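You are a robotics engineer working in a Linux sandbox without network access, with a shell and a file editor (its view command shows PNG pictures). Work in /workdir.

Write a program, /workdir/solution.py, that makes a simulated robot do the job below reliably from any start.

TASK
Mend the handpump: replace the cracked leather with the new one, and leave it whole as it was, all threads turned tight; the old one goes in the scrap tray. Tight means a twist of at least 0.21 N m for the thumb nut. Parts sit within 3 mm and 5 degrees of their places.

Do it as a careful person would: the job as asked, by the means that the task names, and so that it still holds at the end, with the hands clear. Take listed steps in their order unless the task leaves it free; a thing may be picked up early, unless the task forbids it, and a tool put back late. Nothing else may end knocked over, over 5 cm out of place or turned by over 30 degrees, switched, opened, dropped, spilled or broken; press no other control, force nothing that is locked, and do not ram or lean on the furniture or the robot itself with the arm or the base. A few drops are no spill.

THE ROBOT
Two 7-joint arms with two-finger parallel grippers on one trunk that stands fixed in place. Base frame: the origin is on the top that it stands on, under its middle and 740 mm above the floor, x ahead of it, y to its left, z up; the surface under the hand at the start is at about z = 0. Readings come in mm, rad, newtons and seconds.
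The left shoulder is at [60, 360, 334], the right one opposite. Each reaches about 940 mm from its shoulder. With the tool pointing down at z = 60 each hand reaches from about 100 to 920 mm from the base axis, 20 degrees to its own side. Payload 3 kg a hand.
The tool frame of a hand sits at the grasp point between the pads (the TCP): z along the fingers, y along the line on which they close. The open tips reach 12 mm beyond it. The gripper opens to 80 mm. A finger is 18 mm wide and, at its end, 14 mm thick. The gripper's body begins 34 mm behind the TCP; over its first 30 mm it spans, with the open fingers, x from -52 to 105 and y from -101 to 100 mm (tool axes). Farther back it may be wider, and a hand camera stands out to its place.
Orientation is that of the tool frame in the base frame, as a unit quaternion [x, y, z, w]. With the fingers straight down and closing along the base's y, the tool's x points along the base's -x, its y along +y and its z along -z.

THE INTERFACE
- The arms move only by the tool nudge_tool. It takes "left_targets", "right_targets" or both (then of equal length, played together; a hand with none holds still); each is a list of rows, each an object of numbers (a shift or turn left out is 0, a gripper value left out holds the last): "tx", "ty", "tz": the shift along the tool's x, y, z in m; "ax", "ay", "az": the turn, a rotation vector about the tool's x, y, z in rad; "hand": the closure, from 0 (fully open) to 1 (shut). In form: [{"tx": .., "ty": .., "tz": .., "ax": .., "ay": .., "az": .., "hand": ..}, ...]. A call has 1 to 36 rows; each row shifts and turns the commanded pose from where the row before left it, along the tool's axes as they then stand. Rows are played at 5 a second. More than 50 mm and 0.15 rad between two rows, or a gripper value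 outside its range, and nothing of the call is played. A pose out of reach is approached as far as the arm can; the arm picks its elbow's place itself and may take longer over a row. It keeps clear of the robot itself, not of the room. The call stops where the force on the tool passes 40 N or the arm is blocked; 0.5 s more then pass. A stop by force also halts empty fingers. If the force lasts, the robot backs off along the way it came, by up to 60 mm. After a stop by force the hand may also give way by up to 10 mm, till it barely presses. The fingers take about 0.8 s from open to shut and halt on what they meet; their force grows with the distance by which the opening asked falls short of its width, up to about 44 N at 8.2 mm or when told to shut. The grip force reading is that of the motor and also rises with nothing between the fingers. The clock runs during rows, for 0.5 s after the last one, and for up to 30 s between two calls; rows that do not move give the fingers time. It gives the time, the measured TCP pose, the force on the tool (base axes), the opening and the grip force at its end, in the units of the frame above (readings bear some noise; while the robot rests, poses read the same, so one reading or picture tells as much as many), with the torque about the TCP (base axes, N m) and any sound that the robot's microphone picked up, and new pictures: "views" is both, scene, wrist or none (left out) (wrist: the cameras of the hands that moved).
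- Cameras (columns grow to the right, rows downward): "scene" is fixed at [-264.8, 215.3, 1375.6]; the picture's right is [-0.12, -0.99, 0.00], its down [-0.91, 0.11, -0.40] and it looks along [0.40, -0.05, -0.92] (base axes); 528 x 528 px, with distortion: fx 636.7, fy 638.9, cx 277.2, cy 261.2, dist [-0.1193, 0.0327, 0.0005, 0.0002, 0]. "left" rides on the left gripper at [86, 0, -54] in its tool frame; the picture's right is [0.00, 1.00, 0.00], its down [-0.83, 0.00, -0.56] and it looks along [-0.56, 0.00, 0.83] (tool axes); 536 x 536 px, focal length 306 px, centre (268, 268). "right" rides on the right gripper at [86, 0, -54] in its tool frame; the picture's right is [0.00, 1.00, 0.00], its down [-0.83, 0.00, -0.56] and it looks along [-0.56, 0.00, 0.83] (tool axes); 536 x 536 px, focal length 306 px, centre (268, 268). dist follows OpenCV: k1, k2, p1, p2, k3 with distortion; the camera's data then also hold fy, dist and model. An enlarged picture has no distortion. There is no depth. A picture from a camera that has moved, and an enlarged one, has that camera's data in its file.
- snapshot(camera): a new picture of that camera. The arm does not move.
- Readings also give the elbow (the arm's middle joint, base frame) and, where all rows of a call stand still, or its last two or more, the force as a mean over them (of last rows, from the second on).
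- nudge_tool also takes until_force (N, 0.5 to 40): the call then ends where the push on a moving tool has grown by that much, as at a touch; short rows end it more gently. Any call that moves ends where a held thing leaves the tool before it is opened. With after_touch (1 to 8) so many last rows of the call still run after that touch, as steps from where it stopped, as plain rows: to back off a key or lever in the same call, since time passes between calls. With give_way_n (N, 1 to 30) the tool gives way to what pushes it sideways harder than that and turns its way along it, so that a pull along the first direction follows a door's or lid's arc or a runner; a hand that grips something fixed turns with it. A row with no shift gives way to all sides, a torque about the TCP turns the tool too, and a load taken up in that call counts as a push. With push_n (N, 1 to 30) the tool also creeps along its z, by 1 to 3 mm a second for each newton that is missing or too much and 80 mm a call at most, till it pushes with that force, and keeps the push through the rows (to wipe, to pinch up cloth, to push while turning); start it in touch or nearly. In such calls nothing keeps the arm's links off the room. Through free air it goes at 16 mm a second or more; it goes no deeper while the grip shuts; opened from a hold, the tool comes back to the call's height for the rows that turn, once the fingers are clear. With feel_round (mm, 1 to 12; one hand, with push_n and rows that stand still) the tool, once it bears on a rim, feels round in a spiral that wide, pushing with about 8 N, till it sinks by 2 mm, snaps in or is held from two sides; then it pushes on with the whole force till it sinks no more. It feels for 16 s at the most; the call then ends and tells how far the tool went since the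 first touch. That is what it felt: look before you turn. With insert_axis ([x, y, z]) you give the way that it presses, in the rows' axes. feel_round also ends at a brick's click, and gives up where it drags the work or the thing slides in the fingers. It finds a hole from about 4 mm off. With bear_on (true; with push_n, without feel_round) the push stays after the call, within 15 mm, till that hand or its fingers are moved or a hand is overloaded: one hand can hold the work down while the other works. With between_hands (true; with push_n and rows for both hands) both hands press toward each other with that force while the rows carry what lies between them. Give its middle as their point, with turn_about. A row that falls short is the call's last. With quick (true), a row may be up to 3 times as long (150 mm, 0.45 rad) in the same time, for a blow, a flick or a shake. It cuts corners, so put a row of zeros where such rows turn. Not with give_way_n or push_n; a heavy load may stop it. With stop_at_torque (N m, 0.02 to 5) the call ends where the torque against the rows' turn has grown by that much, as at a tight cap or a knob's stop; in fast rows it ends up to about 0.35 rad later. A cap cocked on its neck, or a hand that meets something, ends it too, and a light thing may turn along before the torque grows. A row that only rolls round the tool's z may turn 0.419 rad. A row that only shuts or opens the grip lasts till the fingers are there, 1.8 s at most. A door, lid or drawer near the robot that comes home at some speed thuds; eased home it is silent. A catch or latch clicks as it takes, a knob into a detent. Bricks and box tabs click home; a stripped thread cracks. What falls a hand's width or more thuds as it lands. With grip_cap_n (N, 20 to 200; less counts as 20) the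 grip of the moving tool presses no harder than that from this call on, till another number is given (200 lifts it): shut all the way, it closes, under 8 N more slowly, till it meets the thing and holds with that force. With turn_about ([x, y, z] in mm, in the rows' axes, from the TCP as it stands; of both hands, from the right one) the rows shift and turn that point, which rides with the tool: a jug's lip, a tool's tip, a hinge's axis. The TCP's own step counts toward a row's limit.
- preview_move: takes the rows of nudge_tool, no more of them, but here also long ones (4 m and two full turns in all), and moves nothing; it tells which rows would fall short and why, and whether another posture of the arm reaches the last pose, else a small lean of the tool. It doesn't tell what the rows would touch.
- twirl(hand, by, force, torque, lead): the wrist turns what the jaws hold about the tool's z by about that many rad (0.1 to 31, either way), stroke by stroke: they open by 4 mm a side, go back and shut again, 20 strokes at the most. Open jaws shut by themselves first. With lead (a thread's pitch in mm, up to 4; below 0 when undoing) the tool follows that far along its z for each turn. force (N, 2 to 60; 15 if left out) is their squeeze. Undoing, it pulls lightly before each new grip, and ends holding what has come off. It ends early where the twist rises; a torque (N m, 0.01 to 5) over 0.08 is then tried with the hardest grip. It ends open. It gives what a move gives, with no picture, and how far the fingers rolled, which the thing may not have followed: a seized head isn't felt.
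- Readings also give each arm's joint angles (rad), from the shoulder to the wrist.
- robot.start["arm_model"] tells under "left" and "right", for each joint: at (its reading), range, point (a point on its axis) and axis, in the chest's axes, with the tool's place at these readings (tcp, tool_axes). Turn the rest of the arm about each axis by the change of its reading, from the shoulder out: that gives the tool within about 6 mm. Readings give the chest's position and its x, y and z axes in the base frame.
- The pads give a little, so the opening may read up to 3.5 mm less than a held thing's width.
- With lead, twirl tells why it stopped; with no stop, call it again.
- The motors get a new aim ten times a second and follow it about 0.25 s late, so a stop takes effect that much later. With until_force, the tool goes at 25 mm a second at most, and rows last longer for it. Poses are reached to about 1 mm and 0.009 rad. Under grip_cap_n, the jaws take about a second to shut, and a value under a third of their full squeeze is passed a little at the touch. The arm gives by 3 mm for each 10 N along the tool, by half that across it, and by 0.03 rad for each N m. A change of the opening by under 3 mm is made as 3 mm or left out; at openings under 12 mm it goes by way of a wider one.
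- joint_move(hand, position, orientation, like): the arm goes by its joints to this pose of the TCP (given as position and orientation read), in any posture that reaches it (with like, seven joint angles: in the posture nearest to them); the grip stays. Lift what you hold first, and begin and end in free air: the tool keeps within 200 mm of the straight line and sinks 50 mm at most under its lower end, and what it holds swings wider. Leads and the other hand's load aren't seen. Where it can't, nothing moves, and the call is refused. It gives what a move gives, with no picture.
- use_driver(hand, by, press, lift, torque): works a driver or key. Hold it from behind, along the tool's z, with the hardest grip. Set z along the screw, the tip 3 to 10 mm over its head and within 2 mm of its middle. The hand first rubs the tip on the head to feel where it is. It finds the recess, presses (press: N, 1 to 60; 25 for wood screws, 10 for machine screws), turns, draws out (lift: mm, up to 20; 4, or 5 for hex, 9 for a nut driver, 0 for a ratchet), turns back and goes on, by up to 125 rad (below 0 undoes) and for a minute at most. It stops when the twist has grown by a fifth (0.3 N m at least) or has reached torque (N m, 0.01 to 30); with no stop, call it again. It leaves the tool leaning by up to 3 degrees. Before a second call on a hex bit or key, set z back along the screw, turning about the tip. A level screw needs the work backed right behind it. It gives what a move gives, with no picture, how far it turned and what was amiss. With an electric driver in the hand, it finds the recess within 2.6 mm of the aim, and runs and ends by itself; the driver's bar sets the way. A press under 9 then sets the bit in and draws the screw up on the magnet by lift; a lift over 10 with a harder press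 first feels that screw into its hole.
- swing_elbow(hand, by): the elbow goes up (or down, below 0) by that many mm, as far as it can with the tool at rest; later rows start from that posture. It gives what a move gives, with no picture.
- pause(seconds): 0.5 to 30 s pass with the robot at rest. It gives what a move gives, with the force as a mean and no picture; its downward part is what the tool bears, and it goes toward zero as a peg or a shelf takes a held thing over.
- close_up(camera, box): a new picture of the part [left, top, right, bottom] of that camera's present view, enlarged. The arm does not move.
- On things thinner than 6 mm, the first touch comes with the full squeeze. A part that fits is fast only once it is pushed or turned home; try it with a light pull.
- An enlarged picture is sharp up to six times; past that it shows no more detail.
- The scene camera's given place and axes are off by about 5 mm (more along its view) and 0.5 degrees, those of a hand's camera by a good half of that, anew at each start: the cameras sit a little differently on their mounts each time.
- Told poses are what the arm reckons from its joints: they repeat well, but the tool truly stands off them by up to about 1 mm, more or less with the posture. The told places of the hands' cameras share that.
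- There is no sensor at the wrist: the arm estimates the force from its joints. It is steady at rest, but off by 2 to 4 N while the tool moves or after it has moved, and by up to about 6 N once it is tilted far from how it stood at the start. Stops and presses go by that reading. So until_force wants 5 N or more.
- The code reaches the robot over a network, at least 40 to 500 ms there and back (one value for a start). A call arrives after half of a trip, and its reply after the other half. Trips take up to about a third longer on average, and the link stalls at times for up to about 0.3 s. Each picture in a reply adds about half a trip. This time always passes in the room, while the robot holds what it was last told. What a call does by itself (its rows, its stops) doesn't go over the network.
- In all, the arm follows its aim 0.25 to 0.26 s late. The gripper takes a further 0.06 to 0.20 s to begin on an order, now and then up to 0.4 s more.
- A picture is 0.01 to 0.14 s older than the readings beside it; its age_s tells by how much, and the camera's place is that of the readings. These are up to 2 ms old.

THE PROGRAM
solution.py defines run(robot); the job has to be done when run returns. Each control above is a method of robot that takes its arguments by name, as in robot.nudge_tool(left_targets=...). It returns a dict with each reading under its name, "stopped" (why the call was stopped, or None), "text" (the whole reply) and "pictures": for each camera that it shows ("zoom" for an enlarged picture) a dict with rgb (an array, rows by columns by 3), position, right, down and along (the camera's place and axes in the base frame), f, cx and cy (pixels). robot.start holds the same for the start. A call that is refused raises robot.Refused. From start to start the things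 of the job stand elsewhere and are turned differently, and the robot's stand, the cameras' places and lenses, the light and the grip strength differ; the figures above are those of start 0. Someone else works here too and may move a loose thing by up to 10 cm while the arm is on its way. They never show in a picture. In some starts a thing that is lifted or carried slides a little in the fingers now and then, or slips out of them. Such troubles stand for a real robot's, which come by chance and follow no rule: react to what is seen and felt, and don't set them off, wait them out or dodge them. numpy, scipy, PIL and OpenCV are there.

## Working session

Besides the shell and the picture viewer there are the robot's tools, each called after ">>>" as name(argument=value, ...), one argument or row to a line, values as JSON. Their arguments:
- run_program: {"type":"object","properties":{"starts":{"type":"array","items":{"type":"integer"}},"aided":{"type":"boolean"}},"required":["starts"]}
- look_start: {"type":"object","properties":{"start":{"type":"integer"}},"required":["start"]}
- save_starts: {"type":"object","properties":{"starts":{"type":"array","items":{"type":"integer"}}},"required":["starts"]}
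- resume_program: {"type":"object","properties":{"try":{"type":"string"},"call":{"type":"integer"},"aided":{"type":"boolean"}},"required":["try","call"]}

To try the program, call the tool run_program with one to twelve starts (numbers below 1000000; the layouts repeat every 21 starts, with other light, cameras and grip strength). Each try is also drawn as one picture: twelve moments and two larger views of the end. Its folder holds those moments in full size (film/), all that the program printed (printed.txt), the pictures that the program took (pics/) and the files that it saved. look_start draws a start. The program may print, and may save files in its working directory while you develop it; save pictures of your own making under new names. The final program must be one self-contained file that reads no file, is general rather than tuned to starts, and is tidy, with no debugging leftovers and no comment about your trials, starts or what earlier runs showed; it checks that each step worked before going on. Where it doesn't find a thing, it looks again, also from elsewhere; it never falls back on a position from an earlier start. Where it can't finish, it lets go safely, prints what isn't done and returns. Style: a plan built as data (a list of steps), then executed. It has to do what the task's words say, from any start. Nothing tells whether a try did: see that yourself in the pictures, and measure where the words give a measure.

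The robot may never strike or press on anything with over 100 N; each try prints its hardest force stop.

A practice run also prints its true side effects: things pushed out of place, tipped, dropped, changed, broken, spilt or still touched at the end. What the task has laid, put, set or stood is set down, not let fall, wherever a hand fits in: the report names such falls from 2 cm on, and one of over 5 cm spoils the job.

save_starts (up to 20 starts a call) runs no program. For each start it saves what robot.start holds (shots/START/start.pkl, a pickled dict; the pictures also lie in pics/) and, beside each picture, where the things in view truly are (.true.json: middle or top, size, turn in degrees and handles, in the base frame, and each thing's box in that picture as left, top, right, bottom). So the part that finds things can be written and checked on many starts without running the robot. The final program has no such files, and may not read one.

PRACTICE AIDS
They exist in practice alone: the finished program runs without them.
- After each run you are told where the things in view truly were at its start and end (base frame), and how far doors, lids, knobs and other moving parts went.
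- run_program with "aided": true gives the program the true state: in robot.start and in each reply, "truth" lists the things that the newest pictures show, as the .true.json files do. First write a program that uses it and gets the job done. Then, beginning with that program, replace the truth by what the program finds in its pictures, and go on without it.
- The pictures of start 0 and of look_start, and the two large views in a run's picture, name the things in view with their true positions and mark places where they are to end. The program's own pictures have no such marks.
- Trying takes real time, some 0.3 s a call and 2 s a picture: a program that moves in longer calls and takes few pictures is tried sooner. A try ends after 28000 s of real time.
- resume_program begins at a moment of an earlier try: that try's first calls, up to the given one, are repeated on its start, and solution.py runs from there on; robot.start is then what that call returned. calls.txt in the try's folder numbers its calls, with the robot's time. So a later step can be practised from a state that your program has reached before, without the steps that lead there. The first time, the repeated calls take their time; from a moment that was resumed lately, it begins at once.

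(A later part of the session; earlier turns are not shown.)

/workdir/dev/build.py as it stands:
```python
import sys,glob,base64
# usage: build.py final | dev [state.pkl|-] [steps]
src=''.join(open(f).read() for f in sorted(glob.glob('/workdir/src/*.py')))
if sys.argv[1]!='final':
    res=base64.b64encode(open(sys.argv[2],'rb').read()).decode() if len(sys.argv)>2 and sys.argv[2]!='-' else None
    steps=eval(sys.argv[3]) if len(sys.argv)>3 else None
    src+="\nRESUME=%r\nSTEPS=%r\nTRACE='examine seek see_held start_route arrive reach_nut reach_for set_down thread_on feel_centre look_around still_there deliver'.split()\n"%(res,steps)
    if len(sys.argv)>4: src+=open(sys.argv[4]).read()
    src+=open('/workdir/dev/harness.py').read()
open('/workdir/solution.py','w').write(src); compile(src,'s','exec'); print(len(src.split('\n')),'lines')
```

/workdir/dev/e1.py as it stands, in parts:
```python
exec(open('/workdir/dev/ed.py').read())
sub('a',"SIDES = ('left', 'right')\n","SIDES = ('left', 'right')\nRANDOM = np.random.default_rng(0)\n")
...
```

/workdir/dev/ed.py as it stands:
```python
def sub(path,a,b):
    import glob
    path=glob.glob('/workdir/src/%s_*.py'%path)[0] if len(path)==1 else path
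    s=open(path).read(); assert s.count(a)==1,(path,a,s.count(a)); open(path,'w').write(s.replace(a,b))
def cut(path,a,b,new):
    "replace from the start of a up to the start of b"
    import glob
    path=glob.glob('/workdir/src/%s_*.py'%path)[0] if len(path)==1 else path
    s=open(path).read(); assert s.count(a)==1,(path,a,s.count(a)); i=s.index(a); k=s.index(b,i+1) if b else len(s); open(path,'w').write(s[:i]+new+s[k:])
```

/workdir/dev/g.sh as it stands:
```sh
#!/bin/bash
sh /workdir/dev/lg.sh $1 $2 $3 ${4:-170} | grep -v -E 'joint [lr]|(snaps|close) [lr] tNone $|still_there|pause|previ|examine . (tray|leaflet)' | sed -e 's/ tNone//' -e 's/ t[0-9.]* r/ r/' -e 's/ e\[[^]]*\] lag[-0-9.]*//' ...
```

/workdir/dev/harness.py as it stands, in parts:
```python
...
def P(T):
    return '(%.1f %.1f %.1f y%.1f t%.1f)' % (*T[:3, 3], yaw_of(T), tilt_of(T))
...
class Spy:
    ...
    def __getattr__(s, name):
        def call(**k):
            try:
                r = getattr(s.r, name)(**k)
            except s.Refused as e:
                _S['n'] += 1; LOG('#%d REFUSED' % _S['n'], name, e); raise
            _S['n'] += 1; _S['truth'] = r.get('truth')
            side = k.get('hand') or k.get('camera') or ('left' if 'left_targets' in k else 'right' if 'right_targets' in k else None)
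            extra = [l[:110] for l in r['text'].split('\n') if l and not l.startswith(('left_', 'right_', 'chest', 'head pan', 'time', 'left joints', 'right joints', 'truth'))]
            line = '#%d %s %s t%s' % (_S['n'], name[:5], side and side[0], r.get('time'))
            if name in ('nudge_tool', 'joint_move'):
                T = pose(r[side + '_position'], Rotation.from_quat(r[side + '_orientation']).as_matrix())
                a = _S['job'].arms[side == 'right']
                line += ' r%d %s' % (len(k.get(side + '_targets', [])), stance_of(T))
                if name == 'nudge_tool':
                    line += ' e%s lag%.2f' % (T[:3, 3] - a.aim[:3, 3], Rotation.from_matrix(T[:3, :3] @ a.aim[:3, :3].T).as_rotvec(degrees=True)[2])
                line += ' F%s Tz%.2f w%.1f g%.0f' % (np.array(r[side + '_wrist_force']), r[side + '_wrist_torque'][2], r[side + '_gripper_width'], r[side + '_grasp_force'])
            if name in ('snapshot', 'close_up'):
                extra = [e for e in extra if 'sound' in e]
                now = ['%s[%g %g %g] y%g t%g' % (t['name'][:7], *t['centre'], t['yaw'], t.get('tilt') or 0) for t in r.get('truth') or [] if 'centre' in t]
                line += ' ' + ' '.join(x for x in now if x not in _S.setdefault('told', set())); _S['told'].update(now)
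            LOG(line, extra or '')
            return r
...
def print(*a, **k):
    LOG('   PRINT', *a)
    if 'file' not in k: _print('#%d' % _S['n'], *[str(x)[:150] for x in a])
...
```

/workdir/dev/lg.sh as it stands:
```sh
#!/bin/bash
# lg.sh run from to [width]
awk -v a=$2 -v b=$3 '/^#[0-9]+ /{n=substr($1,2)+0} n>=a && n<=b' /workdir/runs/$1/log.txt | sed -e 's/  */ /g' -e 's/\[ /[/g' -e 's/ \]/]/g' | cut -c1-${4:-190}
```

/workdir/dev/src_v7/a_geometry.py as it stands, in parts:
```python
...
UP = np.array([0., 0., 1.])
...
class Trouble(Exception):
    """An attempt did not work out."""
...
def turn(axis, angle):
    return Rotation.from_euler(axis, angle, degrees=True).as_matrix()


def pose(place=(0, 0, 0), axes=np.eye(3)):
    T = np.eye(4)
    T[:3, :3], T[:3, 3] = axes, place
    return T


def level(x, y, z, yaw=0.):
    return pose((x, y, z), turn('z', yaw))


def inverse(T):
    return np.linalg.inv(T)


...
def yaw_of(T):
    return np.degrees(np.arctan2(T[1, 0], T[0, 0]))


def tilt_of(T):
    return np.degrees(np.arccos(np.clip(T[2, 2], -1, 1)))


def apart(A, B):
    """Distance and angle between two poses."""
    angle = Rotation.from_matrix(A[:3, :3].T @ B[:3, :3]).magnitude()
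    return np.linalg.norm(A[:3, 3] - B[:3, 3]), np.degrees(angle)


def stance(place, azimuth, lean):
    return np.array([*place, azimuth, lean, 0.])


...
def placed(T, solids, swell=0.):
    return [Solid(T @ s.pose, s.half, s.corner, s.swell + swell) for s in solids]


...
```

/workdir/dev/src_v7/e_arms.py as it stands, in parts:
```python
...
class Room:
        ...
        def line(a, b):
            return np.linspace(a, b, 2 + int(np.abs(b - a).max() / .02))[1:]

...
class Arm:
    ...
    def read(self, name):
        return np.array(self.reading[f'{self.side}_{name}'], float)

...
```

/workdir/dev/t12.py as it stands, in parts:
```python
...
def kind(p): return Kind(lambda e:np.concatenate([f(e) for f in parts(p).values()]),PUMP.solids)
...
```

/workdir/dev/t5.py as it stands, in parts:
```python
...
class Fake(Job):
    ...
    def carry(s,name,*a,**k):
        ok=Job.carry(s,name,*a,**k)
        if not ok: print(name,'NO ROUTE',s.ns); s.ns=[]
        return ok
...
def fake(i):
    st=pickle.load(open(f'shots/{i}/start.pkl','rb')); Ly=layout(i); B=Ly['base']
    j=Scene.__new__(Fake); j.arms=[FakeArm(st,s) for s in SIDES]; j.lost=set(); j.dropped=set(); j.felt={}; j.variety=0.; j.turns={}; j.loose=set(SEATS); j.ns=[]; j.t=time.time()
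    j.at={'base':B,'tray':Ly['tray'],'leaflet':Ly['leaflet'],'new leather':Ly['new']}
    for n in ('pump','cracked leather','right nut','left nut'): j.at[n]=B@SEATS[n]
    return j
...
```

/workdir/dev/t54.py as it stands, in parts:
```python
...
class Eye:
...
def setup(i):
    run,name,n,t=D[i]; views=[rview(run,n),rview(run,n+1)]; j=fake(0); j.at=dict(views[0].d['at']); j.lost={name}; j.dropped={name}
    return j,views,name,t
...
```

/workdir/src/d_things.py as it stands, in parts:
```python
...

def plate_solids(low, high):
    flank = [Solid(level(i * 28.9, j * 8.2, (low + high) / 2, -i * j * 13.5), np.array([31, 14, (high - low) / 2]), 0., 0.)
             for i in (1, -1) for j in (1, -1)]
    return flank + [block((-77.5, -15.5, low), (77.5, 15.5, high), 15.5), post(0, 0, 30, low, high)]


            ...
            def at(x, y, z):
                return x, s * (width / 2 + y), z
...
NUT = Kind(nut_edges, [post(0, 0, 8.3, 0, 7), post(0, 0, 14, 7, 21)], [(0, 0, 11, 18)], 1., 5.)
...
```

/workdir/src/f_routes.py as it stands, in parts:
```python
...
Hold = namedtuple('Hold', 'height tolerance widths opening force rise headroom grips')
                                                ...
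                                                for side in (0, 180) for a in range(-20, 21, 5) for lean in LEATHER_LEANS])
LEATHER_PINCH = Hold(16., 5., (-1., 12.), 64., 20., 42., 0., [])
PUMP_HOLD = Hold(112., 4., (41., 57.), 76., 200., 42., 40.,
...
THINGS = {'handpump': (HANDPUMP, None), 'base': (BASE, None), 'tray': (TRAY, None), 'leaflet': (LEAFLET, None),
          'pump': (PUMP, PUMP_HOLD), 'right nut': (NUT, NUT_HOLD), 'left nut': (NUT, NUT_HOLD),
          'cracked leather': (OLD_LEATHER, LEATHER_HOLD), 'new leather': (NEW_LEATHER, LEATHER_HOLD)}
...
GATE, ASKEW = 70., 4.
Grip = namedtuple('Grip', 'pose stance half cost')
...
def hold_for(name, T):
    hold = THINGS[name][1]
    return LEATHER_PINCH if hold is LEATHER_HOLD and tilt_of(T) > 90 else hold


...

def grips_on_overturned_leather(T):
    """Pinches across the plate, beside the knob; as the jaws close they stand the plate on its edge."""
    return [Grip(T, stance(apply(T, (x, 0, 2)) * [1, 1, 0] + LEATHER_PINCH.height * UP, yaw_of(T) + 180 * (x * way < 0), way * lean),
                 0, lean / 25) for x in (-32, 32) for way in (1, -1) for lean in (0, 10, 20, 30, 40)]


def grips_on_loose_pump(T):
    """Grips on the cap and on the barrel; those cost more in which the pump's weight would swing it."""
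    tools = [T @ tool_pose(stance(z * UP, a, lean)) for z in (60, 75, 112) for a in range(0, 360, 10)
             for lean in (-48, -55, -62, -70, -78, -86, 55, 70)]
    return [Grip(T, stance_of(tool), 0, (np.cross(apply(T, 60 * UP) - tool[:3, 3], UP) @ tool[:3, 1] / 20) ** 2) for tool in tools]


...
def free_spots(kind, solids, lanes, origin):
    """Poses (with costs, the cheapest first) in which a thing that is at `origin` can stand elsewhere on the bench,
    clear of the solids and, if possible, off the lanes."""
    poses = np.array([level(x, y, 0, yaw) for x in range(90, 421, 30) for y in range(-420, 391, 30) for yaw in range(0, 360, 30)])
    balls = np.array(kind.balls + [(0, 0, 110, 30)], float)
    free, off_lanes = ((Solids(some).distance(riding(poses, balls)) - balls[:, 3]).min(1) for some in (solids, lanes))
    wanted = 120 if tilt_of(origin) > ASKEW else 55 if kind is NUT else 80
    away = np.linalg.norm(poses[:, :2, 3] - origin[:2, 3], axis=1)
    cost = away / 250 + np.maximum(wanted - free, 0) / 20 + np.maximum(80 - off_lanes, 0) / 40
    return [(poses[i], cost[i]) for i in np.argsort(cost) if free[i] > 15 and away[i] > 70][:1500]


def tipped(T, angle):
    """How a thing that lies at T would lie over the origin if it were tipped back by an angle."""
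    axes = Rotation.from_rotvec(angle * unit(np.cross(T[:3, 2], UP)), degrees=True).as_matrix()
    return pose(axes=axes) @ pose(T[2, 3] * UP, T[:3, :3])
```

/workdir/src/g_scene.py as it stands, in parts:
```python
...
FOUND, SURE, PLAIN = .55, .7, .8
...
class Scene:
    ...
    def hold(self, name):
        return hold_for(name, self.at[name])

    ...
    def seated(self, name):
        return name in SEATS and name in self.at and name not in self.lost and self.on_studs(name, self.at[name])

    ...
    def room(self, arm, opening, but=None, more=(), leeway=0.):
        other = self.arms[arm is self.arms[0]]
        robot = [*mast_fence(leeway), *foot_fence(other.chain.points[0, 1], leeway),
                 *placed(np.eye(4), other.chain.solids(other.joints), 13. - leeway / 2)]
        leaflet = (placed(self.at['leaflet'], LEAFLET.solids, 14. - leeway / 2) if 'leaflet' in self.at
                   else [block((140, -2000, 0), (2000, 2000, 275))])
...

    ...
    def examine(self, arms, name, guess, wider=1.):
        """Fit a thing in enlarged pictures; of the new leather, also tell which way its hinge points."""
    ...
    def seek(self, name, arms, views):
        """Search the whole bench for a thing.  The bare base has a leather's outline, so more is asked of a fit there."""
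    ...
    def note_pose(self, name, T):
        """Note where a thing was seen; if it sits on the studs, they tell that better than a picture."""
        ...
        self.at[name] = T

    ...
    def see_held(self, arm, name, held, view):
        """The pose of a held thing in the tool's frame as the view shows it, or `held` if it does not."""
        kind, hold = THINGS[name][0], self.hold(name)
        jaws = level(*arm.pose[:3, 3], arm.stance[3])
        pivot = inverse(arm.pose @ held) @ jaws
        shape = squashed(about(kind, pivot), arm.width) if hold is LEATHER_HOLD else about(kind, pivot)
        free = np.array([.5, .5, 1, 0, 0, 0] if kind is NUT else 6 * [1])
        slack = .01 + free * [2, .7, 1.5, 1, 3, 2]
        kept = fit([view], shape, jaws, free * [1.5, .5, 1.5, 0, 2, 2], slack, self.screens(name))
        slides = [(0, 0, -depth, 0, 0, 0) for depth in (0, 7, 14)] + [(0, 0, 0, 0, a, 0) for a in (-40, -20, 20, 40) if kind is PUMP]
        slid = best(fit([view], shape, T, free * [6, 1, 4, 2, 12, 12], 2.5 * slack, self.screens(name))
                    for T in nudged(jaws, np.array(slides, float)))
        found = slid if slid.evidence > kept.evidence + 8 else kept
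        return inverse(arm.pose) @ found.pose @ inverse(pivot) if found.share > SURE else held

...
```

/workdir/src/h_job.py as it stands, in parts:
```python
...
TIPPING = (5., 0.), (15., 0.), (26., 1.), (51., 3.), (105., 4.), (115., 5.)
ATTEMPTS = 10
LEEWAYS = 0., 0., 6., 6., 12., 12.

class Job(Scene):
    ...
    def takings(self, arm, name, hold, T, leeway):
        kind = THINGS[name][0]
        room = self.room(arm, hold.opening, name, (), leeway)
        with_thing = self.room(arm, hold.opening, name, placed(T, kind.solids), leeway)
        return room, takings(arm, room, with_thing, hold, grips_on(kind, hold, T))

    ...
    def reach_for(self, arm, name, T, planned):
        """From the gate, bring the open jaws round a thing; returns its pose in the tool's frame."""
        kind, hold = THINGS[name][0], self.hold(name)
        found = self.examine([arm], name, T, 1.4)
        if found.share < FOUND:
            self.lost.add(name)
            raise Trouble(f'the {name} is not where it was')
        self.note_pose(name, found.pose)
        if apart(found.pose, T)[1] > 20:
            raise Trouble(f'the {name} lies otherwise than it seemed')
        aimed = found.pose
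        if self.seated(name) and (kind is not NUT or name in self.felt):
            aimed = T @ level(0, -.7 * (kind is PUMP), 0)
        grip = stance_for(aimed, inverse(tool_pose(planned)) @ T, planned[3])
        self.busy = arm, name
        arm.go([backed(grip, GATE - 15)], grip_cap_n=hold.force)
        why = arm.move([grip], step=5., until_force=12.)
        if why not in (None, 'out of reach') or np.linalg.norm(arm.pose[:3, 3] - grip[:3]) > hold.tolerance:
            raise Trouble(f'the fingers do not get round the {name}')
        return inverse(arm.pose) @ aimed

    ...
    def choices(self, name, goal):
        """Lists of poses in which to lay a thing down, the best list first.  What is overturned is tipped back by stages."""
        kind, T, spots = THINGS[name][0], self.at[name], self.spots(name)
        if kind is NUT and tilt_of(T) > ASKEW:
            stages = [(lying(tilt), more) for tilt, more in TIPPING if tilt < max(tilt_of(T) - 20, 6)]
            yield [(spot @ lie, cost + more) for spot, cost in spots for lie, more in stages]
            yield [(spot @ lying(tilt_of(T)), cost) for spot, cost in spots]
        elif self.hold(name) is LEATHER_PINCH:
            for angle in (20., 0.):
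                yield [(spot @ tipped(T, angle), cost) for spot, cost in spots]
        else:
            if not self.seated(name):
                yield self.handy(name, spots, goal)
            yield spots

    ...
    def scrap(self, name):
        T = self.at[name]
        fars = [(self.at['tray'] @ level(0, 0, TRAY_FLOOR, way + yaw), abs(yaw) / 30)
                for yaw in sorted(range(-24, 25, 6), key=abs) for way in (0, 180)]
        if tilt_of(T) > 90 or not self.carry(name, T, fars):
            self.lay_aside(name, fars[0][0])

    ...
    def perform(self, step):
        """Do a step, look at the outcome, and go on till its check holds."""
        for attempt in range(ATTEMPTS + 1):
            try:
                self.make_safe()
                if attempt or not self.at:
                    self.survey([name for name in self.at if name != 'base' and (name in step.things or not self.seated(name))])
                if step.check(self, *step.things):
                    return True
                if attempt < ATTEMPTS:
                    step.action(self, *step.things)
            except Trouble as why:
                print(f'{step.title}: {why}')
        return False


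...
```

```bash
cd /workdir && cat dev/t5a.txt dev/t5b.txt | grep -v -E '^(left|right) nut +. c[0-3]' | sed -e 's/  */ /g' -e 's/\[ /[/g' -e 's/\. / /g' -e 's/\.\]/]/g' -e 's/path.*t /t/' -e 's/c\([0-9.]*\) \[[^]]*\]/c\1/' | cut -c1-100 | awk '/^---/{printf "\n%s | ",$0;next} /^pump/&&!p[NR-3]{p[NR]=1} {printf "%s | ",$0}' | sed -e 's/cracked l/old/g' -e 's/new leath/new/g' | cut -c1-420
```

```text
--- 0 [186 80] [138 -95] | pump l c3.5 [186 80 75 -55] [270 -300 225 -55] t2 | old r c2.0 [186 80 -90 -0] [272 355 -116 -0] t11 | new l c3.5 [138 -95 -26 -12] [186 80 95 -12] via t4 | pump l c1.9 [270 -300 225 -55] [186 80 75 -55] t1 | 
--- 1 [186 -70] [120 -231] | pump l c3.1 [186 -70 90 -48] [420 210 90 -48] t1 | old r c2.4 [186 -70 90 10] [185 143 86 10] via t5 | new l c7.2 [120 -231 14 22] [186 -70 -70 22] via t78 | pump l c1.6 [420 210 -90 -55] [186 -70 -90 -55] t9 | 
--- 2 [186 -20] [111 -181] | pump l c2.9 [186 -20 90 -55] [420 300 90 -55] t2 | old r c1.8 [186 -20 -90 -0] [221 189 -78 -0] t5 | new l c4.3 [111 -181 25 10] [186 -20 75 10] via t15 | pump l c1.3 [420 300 90 -55] [186 -20 90 -55] t16 | 
--- 3 [186 30] [90 -187] | pump r c3.2 [186 30 -90 -48] [300 -300 -90 -48] t2 | old r c1.9 [186 30 -90 -0] [331 333 -59 -0] t4 | new l c5.4 [90 -187 -45 -25] [186 30 75 -25] t15 | pump r c1.5 [300 -300 -90 -48] [186 30 -90 -48] t15 | 
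--- 4 [186 30] [255 -247] | left nut r c4.2 [186 92 70 25] [180 270 -50 25] t1 | pump l c5.9 [186 30 90 -55] [240 390 180 -55] t3 | old r c1.6 [186 30 -90 -0] [360 238 -86 -0] t3 | new l c1.3 [255 -247 93 -0] [186 30 90 -0] t15 | pump l c1.5 [240 390 180 -55] [186 30 90 -55] t2 | 
--- 5 [136 -20] [-2 -198] | pump l c4.0 [136 -20 45 -55] [420 390 75 -55] t2 | old l c2.0 [136 -20 95 -0] [316 150 71 -0] t3 | new l c4.6 [-2 -198 73 22] [136 -20 90 22] via t21 | pump l c1.9 [420 390 75 -55] [136 -20 45 -55] t17 | 
--- 6 [136 -20] [75 -217] | right nut l c5.9 [136 -82 -50 25] [390 180 10 25] t13 | pump r c5.6 [136 -20 -90 -48] [420 330 -270 -48] t2 | old r c4.0 [136 -20 -90 -0] [237 291 -142 -0] via t16 | newer NO ROUTE [200, 115, 197, 108, 227, 145, 219, 145, 234, 138, 246, 157] | new l c9.1 [75 -217 108 16] [180 -240 50 16] t108 | new l c2.6 [180 -240 80 -0] [136 -20 80 -0] t12 | pump r c2.8 [420 330 -270 -48] [136 -20 -90 -4
--- 7 [186 30] [181 -163] | pump r c6.4 [186 30 -90 -48] [330 0 -90 -48] t2 | old r c1.7 [186 30 -90 -0] [339 266 -64 -0] t2 | new l c2.5 [181 -163 -87 -0] [186 30 90 -0] t13 | pump r c1.4 [330 0 -90 -48] [186 30 -90 -48] t4 | 
--- 8 [186 30] [94 -163] | pump l c3.9 [186 30 75 -48] [420 390 255 -48] t2 | old r c1.8 [186 30 -90 -0] [268 255 -72 -0] via t5 | new l c2.6 [94 -163 19 -0] [186 30 95 -0] t19 | pump l c1.8 [420 390 270 -55] [186 30 90 -55] t2 | 
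--- 9 [186 30] [111 -164] | pump l c3.8 [186 30 90 -55] [420 390 90 -55] t2 | old r c1.6 [186 30 -90 -0] [289 223 -69 -0] t4 | new l c2.3 [111 -164 56 -0] [186 30 -95 -0] t19 | pump l c1.0 [420 390 90 -55] [186 30 90 -55] t27 | 
--- 10 [186 30] [156 -145] | right nut l c5.2 [186 -32 -90 25] [390 330 0 25] t13 | pump r c6.9 [186 30 -90 -55] [210 -300 -120 -55] t3 | old r c1.8 [186 30 -90 -0] [264 240 -62 -0] t4 | new l c3.0 [156 -145 -64 -0] [186 30 90 -0] t16 | pump r c1.9 [210 -300 -120 -55] [186 30 -90 -55] t4 | 
--- 11 [186 30] [121 -184] | pump l c4.6 [186 30 90 -55] [240 -300 240 -55] t2 | old r c1.5 [186 30 -90 -0] [315 225 -92 -0] t2 | new l c2.4 [121 -184 129 -0] [186 30 90 -0] t109 | pump l c1.9 [240 -300 240 -55] [186 30 90 -55] t11 | 
--- 12 [186 30] [114 -126] | pump r c3.1 [186 30 -90 -55] [300 -300 -90 -55] t2 | old r c1.7 [186 30 -90 -0] [252 263 -78 -0] t8 | new l c2.4 [114 -126 -50 10] [186 30 -90 10] t16 | pump r c1.5 [300 -300 -90 -48] [186 30 -90 -48] t16 | 
--- 13 [186 -20] [187 -209] | pump l c3.9 [186 -20 90 -55] [420 180 30 -55] t2 | old r c2.4 [186 -20 -95 -0] [243 283 -137 -0] t14 | new l c1.9 [187 -209 70 -0] [186 -20 90 -0] via t12 | pump l c1.6 [420 180 30 -55] [186 -20 90 -55] t15 | 
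--- 14 [186 30] [116 -194] | right nut l c5.5 [186 -32 -90 25] [300 390 0 25] via t7 | pump l c5.7 [186 30 90 -55] [420 390 300 -55] t1 | old r c1.7 [186 30 -90 -0] [339 215 -125 -0] t2 | new l c5.8 [116 -194 -48 -25] [186 30 75 -25] via t16 | pump l c2.2 [420 390 300 -55] [186 30 90 -55] t3 | 
--- 15 [136 80] [170 -113] | pump l c3.7 [136 80 90 -55] [420 390 270 -55] t2 | old r c4.6 [136 80 85 -25] [241 350 112 -25] t36 | new l c2.5 [170 -113 -43 16] [136 80 -90 16] via t9 | pump l c1.8 [420 390 270 -55] [136 80 90 -55] t9 | 
--- 16 [136 80] [78 -171] | pump l c5.7 [136 80 90 -55] [420 210 90 -55] t1 | old r c1.8 [136 80 -90 -0] [308 334 -120 -0] t5 | newer NO ROUTE [110, 190, 111, 234, 115, 278, 106, 248, 119, 275, 125, 283] | new l c5.2 [78 -171 74 10] [150 -150 170 10] t172 | new l c2.3 [150 -150 -30 10] [136 80 -90 10] t16 | pump l c1.2 [420 210 90 -55] [136 80 90 -55] t14 | 
--- 17 [136 -20] [7 -177] | pump r c5.0 [136 -20 -90 -48] [420 120 30 -48] t2 | old r c2.1 [136 -20 95 -0] [278 275 106 -0] t8 | new l c2.8 [7 -177 127 -0] [136 -20 90 -0] t118 | pump r c2.6 [420 120 30 -48] [136 -20 -90 -48] t8 | 
--- 18 [186 30] [173 -226] | pump l c5.3 [186 30 90 -55] [270 390 180 -55] via t4 | old r c1.6 [186 30 -90 -0] [366 209 -92 -0] t3 | new l c2.3 [173 -226 -84 -0] [186 30 -95 -0] t16 | pump l c1.4 [270 390 180 -55] [186 30 90 -55] t5 | 
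--- 19 [186 -70] [226 -304] | pump l c3.8 [186 -70 90 -48] [420 390 90 -48] t3 | old r c2.7 [186 -70 -95 -12] [228 203 -62 -12] t3 | new l c2.3 [226 -304 -27 -0] [186 -70 90 -0] via t13 | pump l c1.4 [420 390 90 -48] [186 -70 90 -48] t16 | 
--- 20 [186 30] [89 -156] | pump l c3.7 [186 30 90 -55] [420 390 270 -55] t2 | old r c1.9 [186 30 -90 -0] [290 234 -62 -0] t3 | new l c2.3 [89 -156 -42 -0] [186 30 85 -0] t16 | pump l c1.8 [420 390 270 -55] [186 30 90 -55] t2 | 
```

```bash
cd /workdir && cat > /tmp/e.py <<'EOF'
exec(open('/workdir/dev/ed.py').read())
sub('f',"cost = away / 250 + np.maximum(wanted - free, 0) / 20 + np.maximum(80 - off_lanes, 0) / 40","cost = away / 160 + np.maximum(wanted - free, 0) / 25 + np.maximum(60 - off_lanes, 0) / 45")
EOF
python3 /tmp/e.py && cat > dev/t55.py <<'EOF'
__name__='x'; exec(open('/workdir/dev/t54.py').read())
for i in map(int,sys.argv[1:]):
    j,views,name,t=setup(i); j.seek(name,[Eye(v) for v in views],views); print(i,name,P(j.at[name])); j.t=time.time()
    try:
        for k in range(2):
            {'cracked leather':j.scrap,'new leather':j.put_on,'pump':j.put_on}[name](name); print('   ->',P(j.at[name]),j.ends[0].grip.round(),j.ends[1].grip.round())
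            if j.at[name][2,3]<5 and tilt_of(j.at[name])<4 or 90<tilt_of(j.at[name])<130 or j.seated(name): break
    except Trouble as e: print(e)
EOF
(OMP_NUM_THREADS=1 timeout 500 python3 dev/t55.py 7 10 24 > /tmp/a.txt 2>&1 &  OMP_NUM_THREADS=1 timeout 500 python3 dev/t55.py 13 8 12 > /tmp/b.txt 2>&1; wait); cat /tmp/a.txt /tmp/b.txt | sed -e 's/  */ /g' | cut -c1-150
```

```text
7 cracked leather (288.2 81.3 22.2 y-68.6 t141.0)
cracked leather NO ROUTE [0, 0, 0, 0, 0, 0, 0, 0, 0, 0, 0, 0]
cracked leather NO ROUTE [0, 0, 0, 0, 0, 0, 0, 0, 0, 0, 0, 0]
left nut r c4.5 [251, 293, 134, 138] [210. 241. 150. -45.] [210. 330. 180. -45.] path 4 3 t 14
 -> (288.2 81.3 22.2 y-68.6 t141.0) [210. 241. 18. 150. -45. -0.] [210. 330. 18. 180. -45. 0.]
cracked leather NO ROUTE [0, 0, 0, 0, 0, 0, 0, 0, 0, 0, 0, 0]
cracked leather NO ROUTE [0, 0, 0, 0, 0, 0, 0, 0, 0, 0, 0, 0]
neither arm has a way to carry the cracked leather
10 cracked leather (281.5 96.3 21.6 y-73.4 t135.2)
cracked leather NO ROUTE [0, 0, 0, 0, 0, 0, 0, 0, 0, 0, 0, 0]
cracked leather NO ROUTE [0, 0, 0, 0, 0, 0, 0, 0, 0, 0, 0, 0]
left nut r c3.4 [264, 324, 368, 401] [420. 60. 50. 25.] [360. -60. 80. 25.] path 3 4 t 8
 -> (281.5 96.3 21.6 y-73.4 t135.2) [420. 60. 17. 50. 25. -0.] [360. -60. 17. 80. 25. 0.]
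cracked leather NO ROUTE [0, 0, 0, 0, 0, 0, 0, 0, 0, 0, 0, 0]
cracked leather NO ROUTE [0, 0, 0, 0, 0, 0, 0, 0, 0, 0, 0, 0]
left nut r c3.1 [237, 304, 439, 424] [360. -60. 40. 25.] [ 330. -150. 40. 25.] path 3 4 t 8
 -> (281.5 96.3 21.6 y-73.4 t135.2) [360. -60. 18. 40. 25. 0.] [ 330. -150. 17. 40. 25. -0.]
24 cracked leather (350.8 93.0 0.0 y129.0 t0.0)
cracked l r c4.4 [22, 39] [ 351. 93. -151. 16.] [ 331. 334. -165. 16.] via path 4 3 t 6
 -> (331.1 334.5 4.0 y115.4 t0.0) [ 351. 93. 19. -151. 16. -0.] [ 331. 334. 23. -165. 16. 0.]
13 new leather (183.2 -78.7 22.0 y-5.4 t140.7)
new leather NO ROUTE [92, 52, 97, 51, 95, 58, 95, 52, 103, 50, 96, 55]
new leath l c4.0 [89, 50] [215. -83. -5. 10.] [ 122. -154. -5. 10.] path 4 3 t 44
 -> (90.0 -150.0 22.0 y-5.4 t140.7) [215. -83. 16. -5. 10. 0.] [ 122. -154. 16. -5. 10. 0.]
new leather NO ROUTE [107, 1, 108, 2, 123, 0, 119, 1, 133, 0, 120, 1]
new leath l c5.3 [120, 1] [ 122. -154. 175. 0.] [ 175. -109. 145. 0.] path 2 3 t 36
 -> (150.0 -90.0 22.0 y-35.4 t140.7) [ 122. -154. 16. 175. 0. 0.] [ 175. -109. 16. 145. 0. 0.]
8 pump (226.8 118.1 90.5 y-108.0 t114.6)
pump r c8.7 [29, 96, 0, 17, 0, 14] [223. 173. 90. 37.] [420. 360. 30. -78.] path 5 3 t 38
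 -> (420.0 360.0 0.0 y30.0 t0.0) [223. 173. 66. 90. 37. -9.] [420. 360. 60. 30. -78. -0.]
12 cracked leather (228.9 222.9 25.7 y73.0 t5.1)
cracked l r c1.4 [22, 382] [229. 221. 13. -2.] [275. 356. 4. 0.] path 3 3 t 6
 -> (275.4 356.1 4.0 y64.3 t0.0) [229. 221. 45. 13. -2. -5.] [275. 356. 23. 4. 0. 0.]
```

```bash
cd /workdir && cat > /tmp/e.py <<'EOF'
exec(open('/workdir/dev/ed.py').read())
sub('f',"LEATHER_PINCH = Hold(16., 5., (-1., 12.), 64., 20., 42., 0., [])","""LEATHER_PINCH = Hold(22., 5., (-1., 12.), 66., 20., 42., 0.,
                     [(a, lean, 0, abs(lean) / 25) for a in (0, 180) for lean in (-50, -38, -25, -12, 0, 12, 25)])""")
sub('f',"tilt_of(T) > 90 else hold","tilt_of(T) > 60 else hold")
cut('f',"def grips_on_overturned_leather(T):","def grips_on_loose_pump",'''def grips_on_overturned_leather(T):
    """Pinches across the plate, leaning away from the knob; the closing jaws stand the plate on its edge and in line."""
    along = T[:3, 0] * np.sign(np.cross(UP, T[:3, 2]) @ T[:3, 0])
    grips = []
    for x, skew in itertools.product((-55, -32, 32, 55), range(-45, 46, 15)):
        foot = level(*(T[:2, 3] + x * along[:2]), 0, np.degrees(np.arctan2(along[1], along[0])) + skew)
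        grips += [Grip(foot @ level(-x, 2, 0) @ edgewise(90), stance(foot[:3, 3] + LEATHER_PINCH.height * UP, yaw_of(foot) + a, lean),
                       0, cost + abs(x) / 25 + (skew / 25) ** 2) for a, lean, _, cost in LEATHER_PINCH.grips if x * lean * (90 - a) >= 0]
    return grips


''')
cut('f',"\n\ndef tipped(",None,"")
sub('d',"def plate_solids(",'''def edgewise(tilt):
    """The pose of a leather that stands on one long edge."""
    return pose(30 * np.sin(np.radians(tilt)) * UP, turn('x', tilt))


def plate_solids(''')
sub('h','''            for angle in (20., 0.):
                yield [(spot @ tipped(T, angle), cost) for spot, cost in spots]
''','''            for lie in pose(FINGER_ROOM * UP) @ edgewise(70), edgewise(90):
                yield [(spot @ lie, cost) for spot, cost in spots]
''')
sub('h',"ATTEMPTS = 10\n","FINGER_ROOM = 16.\nATTEMPTS = 10\n")
sub('h',"if tilt_of(T) > 90 or not self.carry(name, T, fars):","if self.hold(name) is LEATHER_PINCH or not self.carry(name, T, fars):")
cut('h',"        kind, hold = THINGS[name][0], self.hold(name)\n        found = self.examine([arm]","        if self.seated(name) and (kind is not NUT",'''        kind, hold, seen = THINGS[name][0], self.hold(name), self.at[name]
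        found = self.examine([arm], name, seen, 1.4)
        if found.share < FOUND:
            self.lost.add(name)
            raise Trouble(f'the {name} is not where it was')
        self.note_pose(name, found.pose)
        if apart(found.pose, seen)[1] > 20:
            raise Trouble(f'the {name} lies otherwise than it seemed')
        aimed = found.pose @ inverse(seen) @ T
''')
sub('h',"""        with_thing = self.room(arm, hold.opening, name, placed(T, kind.solids), leeway)
""","""        with_thing = self.room(arm, hold.opening, name, [] if hold is LEATHER_PINCH else placed(T, kind.solids), leeway)
""")
sub('dev/t55.py',"90<tilt_of","60<tilt_of")
EOF
python3 /tmp/e.py && (OMP_NUM_THREADS=1 timeout 500 python3 dev/t55.py 7 31 > /tmp/a.txt 2>&1 &  OMP_NUM_THREADS=1 timeout 500 python3 dev/t55.py 13 10 > /tmp/b.txt 2>&1; wait); cat /tmp/a.txt /tmp/b.txt | sed -e 's/  */ /g' | cut -c1-150
```

```text
7 cracked leather (288.2 81.3 22.2 y-68.6 t141.0)
cracked l r c8.8 [183, 80] [300. 52. 126. -12.] [295. 410. 210. -12.] path 3 3 t 2
 -> (270.0 390.0 44.2 y-150.0 t70.0) [300. 52. 22. 126. -12. 0.] [295. 410. 37. 210. -12. 20.]
31 cracked leather (315.3 178.5 4.7 y2.0 t174.6)
cracked l l c8.1 [252, 222] [347. 180. 2. 25.] [440. 365. -60. 25.] path 3 4 t 3
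 -> (420.0 390.0 44.2 y120.0 t70.0) [347. 180. 22. 2. 25. 0.] [440. 365. 37. -60. 25. -20.]
13 new leather (183.2 -78.7 22.0 y-5.4 t140.7)
new leath l c5.3 [483, 233] [215. -82. -5. 12.] [ 122. -155. -0. 12.] path 3 3 t 4
 -> (90.0 -150.0 44.2 y0.0 t70.0) [215. -82. 22. -5. 12. 0.] [ 122. -155. 37. -0. 12. 20.]
10 cracked leather (281.7 96.2 19.4 y-73.8 t135.7)
cracked l r c8.2 [504, 561] [267. 148. -89. -12.] [355. -35. -90. -12.] via path 3 3 t 5
 -> (360.0 -90.0 44.2 y-90.0 t70.0) [267. 148. 22. -89. -12. 0.] [355. -35. 37. -90. -12. 20.]
```

```bash
cd /workdir && cat > /tmp/e.py <<'EOF'
exec(open('/workdir/dev/ed.py').read())
sub('h',"[] if hold is LEATHER_PINCH else placed(T, kind.solids), leeway)","placed(T, kind.solids), leeway)")
sub('f',"wanted = 120 if tilt_of(origin) > ASKEW else 55 if kind is NUT else 80","wanted = 80 if kind is not NUT else 120 if tilt_of(origin) > ASKEW else 55")
EOF
python3 /tmp/e.py && (OMP_NUM_THREADS=1 timeout 500 python3 dev/t55.py 7 > /tmp/a.txt 2>&1 &  OMP_NUM_THREADS=1 timeout 500 python3 dev/t55.py 13 10 > /tmp/b.txt 2>&1; wait); cat /tmp/a.txt /tmp/b.txt | sed -e 's/  */ /g' | cut -c1-150; python3 dev/build.py dev dev/keep/033/033_start84/state_8_424.pkl 1; sed -n '423,426p' runs/033_start84/calls.txt | cut -c1-100
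```

```text
7 cracked leather (288.2 81.3 22.2 y-68.6 t141.0)
cracked l r c7.3 [147, 64] [300. 52. 126. -12.] [295. 410. 210. -12.] path 4 3 t 2
 -> (270.0 390.0 44.2 y-150.0 t70.0) [300. 52. 22. 126. -12. 0.] [295. 410. 37. 210. -12. 20.]
13 new leather (183.2 -78.7 22.0 y-5.4 t140.7)
new leath l c3.4 [474, 216] [215. -82. -20. 0.] [ 122. -155. -0. -0.] path 3 3 t 4
 -> (90.0 -150.0 44.2 y0.0 t70.0) [215. -82. 22. -20. 0. 0.] [ 122. -155. 37. -0. -0. 20.]
10 cracked leather (281.6 96.3 18.8 y-73.7 t135.9)
cracked l r c6.7 [516, 512] [266. 148. -89. -12.] [355. -35. -90. -12.] path 3 3 t 4
 -> (360.0 -90.0 44.2 y-90.0 t70.0) [266. 148. 22. -89. -12. 0.] [355. -35. 37. -90. -12. 20.]
2032 lines
423 1070.7 s snapshot
424 1071.2 s snapshot
425 1072.2 s close_up
426 1072.7 s close_up
```

>>> resume_program(
  try="033_start84",
  call=424,
  aided=true,
)

```text
start 84: the program ran to its end; ended at 1383 s after 142 calls; force stops 1, the hardest at 40 N; side effects: none; picture: runs/034_start84/film.png
truly, at the start (base frame, mm): new leather middle [138.0, -95.0, 11.0], turned 149.0 degrees; brass pump middle [197.0, 80.0, 156.0], turned -90.0 degrees; thumb nut middle [186.0, 142.0, 89.0], turned -90.0 degrees; thumb nut middle [186.0, 18.0, 89.0], turned -90.0 degrees; scrap top [272.0, 355.0, 4.0], turned -116.0 degrees; pump leaflet middle [488.0, -112.0, 133.0], turned -85.0 degrees
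truly, at the end (base frame, mm): new leather middle [186.0, 79.0, 81.0], turned -90.0 degrees; brass pump middle [243.0, -275.0, 82.0], turned 112.0 degrees; thumb nut middle [330.0, 150.0, 11.0], turned -36.0 degrees; thumb nut middle [90.0, -181.0, 11.0], turned -55.0 degrees; cracked leather middle [272.0, 356.0, 15.0], turned -111.0 degrees; scrap top [272.0, 355.0, 4.0], turned -116.0 degrees
#566 Done. Twist in N m:
```

```bash
cd /workdir && sh dev/g.sh 034_start84 424 600 150 | grep -v -E 'arrive|fit see|examine . (pump|left|right|cracked)' | head -90
```

```text
 > start_route new leather (186.2 80.0 70.0 y-89.9 t0.0) . True -> None [40.5s]
 > start_route new leather (151.9 -31.7 0.0 y-170.4 t0.0) . False -> None [1.2s]
 > start_route new leather (151.9 -31.7 0.0 y-170.4 t0.0) . False -> None [1.3s]
#430 nudge l r1 [299.6 360. 681.6 -180. -3.9 0.] F[1.5 1.2 -0.6] w40.0 g0 STOP
 > start_route right nut (267.8 -90.0 -0.0 y-60.0 t0.0) . False -> left [3.0s]
#438 close l new lea[196 -160 14] y41 t140 brass p[243 -275 82] y112 t0 thumb n[330 150 11] y-36 t0 thumb n[270 -90 11] y-54 t0 cracked[272 356 
#439 nudge l r1 [284.4 -73.8 67.7 50.05 25. 0.05] F[2. 1.8 0.6] w40.0 g0 STOP
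#440 nudge l r11 [269.6 -91.2 17.9 49.93 25.11 0.03] F[0.7 -0.3 -0.8] w40.0 g0 STOP
 > reach_for left right nut (267.8 -90.0 -0.0 y-60.0 t0.0) [267.76 -89.95 17.5 50. 25. -0.] -> (7.9 -0.5 16.1 y108.2 t154.9) [0.1s]
#441 nudge l r2 [269.6 -91.2 18. 49.93 25.11 0.03] F[0.6 -0.2 -0.7] w26.3 g35 STOP
#442 nudge l r6 [269.6 -91.1 33.8 50.02 24.95 -0.05] F[1. 0.8 -1.3] w26.3 g35 STOP
#443 nudge l r1 [267.2 -91.2 33.6 49.92 24.96 -0.02] F[1.9 0.9 -2.1] w26.3 g36 STOP
#444 nudge l r18 [89.9 -180.3 50. 49.93 25.11 0.03] F[3.4 0.5 -1.4] w26.3 g35 STOP
#445 close l new lea[191 -166 14] y51 t140 thumb n[90 -180 43] y-55 t0 
 > see_held left right nut (7.9 -0.5 16.1 y108.2 t154.9) . -> (8.5 -0.4 15.2 y108.2 t154.9) abs (90.4 -179.1 32.6 y-60.0 t0.0) [0.1s]
#446 nudge l r1 [89.8 -181.4 50.1 49.93 25.11 0.03] F[2.2 -0.3 -1.9] w26.3 g35 STOP
#447 nudge l r21 [89.2 -182.1 18. 50.02 24.95 -0.05] F[0.8 1.7 0.7] w26.3 g35 STOP
 > set_down left right nut End[90. -180. 17.5 50. 25. 0.] -> None [0.0s]
 > deliver left right nut End[267.76 -89.95 17.5 50. 25. -0.] End[90. -180. 17.5 50. 25. 0.] -> None [0.2s]
#448 nudge l r2 [89.1 -182.1 18. 49.92 24.96 -0.02] F[0.8 1.5 0.2] w40.3 g0 STOP
#449 nudge l r7 [108.2 -158.4 81.5 49.92 24.96 -0.02] F[1.6 -1. -1.2] w40.3 g0 STOP
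=== step 8 () after call 449
#458 snaps l new lea[190 -166 14] y51 t140 thumb n[90 -181 11] y-55 t0 
 > seek pump . . -> True [19.4s]
 > examine . new leather (196.3 -168.5 19.0 y51.1 t140.7) -> (194.4 -171.6 20.8 y50.5 t140.5) share 0.94 n 184 [0.5s]
 > examine . new leather (194.1 -167.2 15.9 y51.1 t39.3) -> (194.3 -167.5 17.6 y50.6 t39.6) share 0.86 n 172 [0.5s]
 > examine . new leather (192.5 -163.8 4.0 y49.8 t180.0) -> (191.2 -163.6 0.6 y48.1 t175.0) share 0.81 n 76 [0.4s]
 > examine . new leather (444.6 -248.0 76.0 y74.6 t0.0) -> (439.2 -250.0 76.0 y71.7 t0.0) share 0.23 n 8 [0.1s]
 > examine . new leather (444.6 -248.0 80.0 y74.6 t180.0) -> (446.6 -242.1 74.1 y83.0 t178.1) share 0.39 n 7 [0.2s]
 > examine . new leather (230.1 27.6 54.6 y-84.3 t127.4) -> (229.1 32.3 49.1 y-82.2 t123.9) share 0.34 n 31 [0.5s]
 > seek new leather . . -> True [21.0s]
=== step 8 ('new leather',) after call 485
#489 nudge l r1 [299.7 360.1 681.4 -179.89 -4.01 0.] F[0.8 0.6 -1.4] w66.2 g0 STOP
 > start_route new leather (194.4 -171.6 20.8 y50.5 t140.5) . False -> left [2.5s]
 > examine . new leather (194.4 -171.6 20.8 y50.5 t140.5) 1.4 -> (196.0 -170.4 22.7 y50.3 t140.9) share 0.94 n 88 [0.2s]
#496 nudge l r1 [215.3 -145.9 79.2 50.05 -0.57 0.39] F[0.8 -0.9 -0.5] w66.2 g0 STOP
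#497 nudge l r11 [216.4 -145.5 24.9 50.05 -0.57 0.39] F[0.2 -0.6 -0.9] w66.2 g0 STOP
 > reach_for left new leather (195.9 -173.0 30.0 y-129.5 t90.0) [214.65 -147.05 22. 50.53 0. 0.] -> (-32.3 2.4 -7.3 y179.8 t90.1) [0.2s]
#498 nudge l r2 [216.8 -145.4 23.8 50.05 -0.88 0.28] F[0.8 1.7 0.8] w3.7 g21 STOP
#499 nudge l r9 [216.2 -145.8 51.9 50.05 -0.98 0.33] F[1.9 0.2 -0.1] w3.7 g21 STOP
#500 nudge l r2 [214. -147.7 64.1 50.57 0.01 -0.26] F[1.2 -1.1 -1.7] w3.7 g21 STOP
#501 nudge l r36 [358.6 -425. 84.6 -179.86 -0.14 -20.04] F[2.2 -1.9 -3.1] w3.7 g21 STOP
#502 nudge l r1 [357.9 -424.6 70.8 -179.84 -0.26 -20.04] F[1.2 -1.8 -1.7] w3.7 g21 STOP
#503 snaps l new lea[392 -431 79] y-175 t70 
 > see_held left new leather (-32.3 2.4 -7.3 y179.8 t90.1) . -> (-36.1 1.7 -4.4 y-179.6 t89.9) abs (394.0 -421.4 74.2 y2.4 t70.0) [0.2s]
#504 nudge l r2 [353.7 -422.1 78.4 -179.42 -7.9 -20.04] F[2.7 0.6 -3.5] w3.7 g21 STOP
#505 nudge l r21 [353.8 -421.4 37.4 -179.44 -7.78 -20.04] F[0. -1.9 -2.1] w3.7 g21 STOP
 > set_down left new leather End[358. -424.62 37.36 180. 0. -20.] -> None [0.0s]
 > deliver left new leather End[214.65 -147.05 22. 50.53 0. 0.] End[358. -424.62 37.36 180. 0. -20.] -> None [0.2s]
#506 nudge l r2 [353.9 -421.4 37.6 -179.43 -7.79 -20.17] F[-0.2 -1.9 -1.4] w66.2 g0 STOP
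#507 nudge l r8 [363.3 -398. 102.5 -179.43 -7.79 -20.17] F[2.4 0.5 -2.3] w66.2 g0 STOP
=== step 8 () after call 507
#515 snaps l new lea[395 -413 11] y-159 t0 
 > examine . new leather (395.6 -413.6 0.0 y21.5 t0.0) -> (395.5 -413.7 -0.0 y-158.6 t0.0) share 0.90 n 175 [0.2s]
 > examine . new leather (395.6 -413.6 4.0 y21.5 t180.0) -> (395.1 -413.4 6.5 y20.9 t176.8) share 0.72 n 135 [0.5s]
 > examine . new leather (390.4 -409.7 20.7 y20.8 t143.5) -> (391.2 -409.8 20.2 y20.9 t143.4) share 0.59 n 55 [0.5s]
 > examine . new leather (390.9 -411.9 18.1 y20.8 t37.7) -> (391.4 -412.2 16.8 y-159.0 t37.1) share 0.60 n 62 [0.6s]
 > examine . new leather (330.1 -423.7 0.0 y-7.9 t0.0) -> (331.8 -424.8 -0.0 y-7.2 t0.0) share 0.24 n 17 [0.2s]
 > examine . new leather (330.1 -423.7 4.0 y-7.9 t180.0) -> (328.6 -422.1 2.1 y-6.2 t171.6) share 0.37 n 23 [0.5s]
 > seek new leather . . -> True [21.5s]
=== step 8 ('new leather',) after call 532
#536 nudge r r1 [300. -360.2 682. -179.76 -4.24 -0.22] F[-1.2 -0.8 -2.2] w43.7 g0 STOP
 > start_route new leather (186.2 80.0 70.0 y-89.9 t0.0) . True -> right [16.6s]
 > examine . new leather (395.5 -413.7 -0.0 y-158.6 t0.0) 1.4 -> (395.5 -412.9 -0.0 y-158.7 t0.0) share 0.97 n 99 [0.1s]
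#542 nudge r r1 [395.3 -413.3 74.3 -158.8 0.23 -0.04] F[-0.8 0.1 -1.9] w43.7 g0 STOP
#543 nudge r r11 [395.3 -412.5 19.1 -158.8 0.09 -0.13] F[-0.7 0.4 -1.] w43.7 g0 STOP
 > reach_for right new leather (395.5 -413.7 -0.0 y-158.6 t0.0) [395.48 -413.71 19.2 -158.63 -0. 0.] -> (-0.0 -0.4 19.1 y-0.1 t179.8) [0.1s]
#544 nudge r r2 [395.2 -412.5 19.1 -158.8 0.09 -0.13] F[-0.7 0.3 -0.9] w19.6 g19 STOP
#545 nudge r r9 [395.3 -413.4 46.4 -158.8 0.11 -0.02] F[-0.7 0.2 -1.5] w19.6 g18 STOP
#546 nudge r r1 [395. -413.9 52.5 -158.68 0.09 -0.13] F[-0.8 -0.3 -2.1] w19.6 g18 STOP
#547 nudge r r36 [185.8 79.7 131. -90. -0. 0.] F[0. -0.9 -1.8] w19.6 g18 STOP
#548 nudge r r1 [186.1 79.5 131.2 -90.16 -0. 0.] F[-0.1 -0.8 -1.8] w19.6 g18 STOP
#549 snaps r new lea[186 79 123] y-90 t0 
 > see_held right new leather (-0.0 -0.4 19.1 y-0.1 t179.8) . -> (-0.6 -0.2 20.4 y0.0 t178.9) abs (186.3 80.1 110.8 y-90.2 t1.1) [0.2s]
#550 nudge r r2 [186.3 79.4 121.7 -90. -0.97 0.] F[-1.1 0. -1.] w19.6 g18 STOP
#551 snaps r new lea[186 79 114] y-90 t1 
 > see_held right new leather (-0.6 -0.2 20.4 y0.0 t178.9) . -> (-0.6 -0.3 20.4 y0.1 t178.9) abs (186.6 79.7 101.3 y-90.1 t0.5) [0.2s]
#552 nudge r r2 [186.2 79.4 121.5 -90.16 -0.89 -0.57] F[-1.2 -0.2 -1.2] w19.6 g18 STOP
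#553 nudge r r18 [186.4 80.1 89.1 -90.08 -0.81 -0.32] F[-2. -0.7 3.9] w19.6 g19 STOP
 > thread_on right new leather End[186.15 79.96 89.2 -89.88 0. 0.] -> None [0.3s]
 > deliver right new leather End[395.48 -413.71 19.2 -158.63 -0. 0.] End[186.15 79.96 89.2 -89.88 0. 0.] -> None [0.6s]
#554 nudge r r2 [186.2 79.9 89. -90.08 -0.81 -0.16] F[-2.3 -0.5 -0.7] w43.7 g0 STOP
#555 nudge r r7 [185.2 81. 156.3 -90.16 -1.13 -0.33] F[-0.5 -0.1 -1.5] w43.7 g0 STOP
#561 snaps l new lea[186 79 81] y-90 t0 
 PRINT Done. Twist in N m: 
```

```bash
cd /workdir && grep -E '^#(497|505|553) ' runs/034_start84/log.txt | sed 's/.*g[0-9]* \[/[/' | cut -c1-400; grep -E '^#(284|291) ' runs/033_start85/log.txt | sed 's/.* g[0-9]* //' | cut -c1-300
```

```text
['stops so far: 1, the hardest at 40 N']
['stops so far: 1, the hardest at 40 N']
['stops so far: 1, the hardest at 40 N']

['stopped in row 11 (left hand): the force on the tool changed by as much as was asked; the commanded pose now l']
```

```bash
cd /workdir && cat > /tmp/e.py <<'EOF'
exec(open('/workdir/dev/ed.py').read())
sub('h',"if attempt or not self.at:","if attempt or self.lost or not self.at:")
sub('dev/harness.py',"'right joints', 'truth')","'right joints', 'truth', 'stops so far')")
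EOF
python3 /tmp/e.py && python3 dev/build.py dev
```

```text
2032 lines
```

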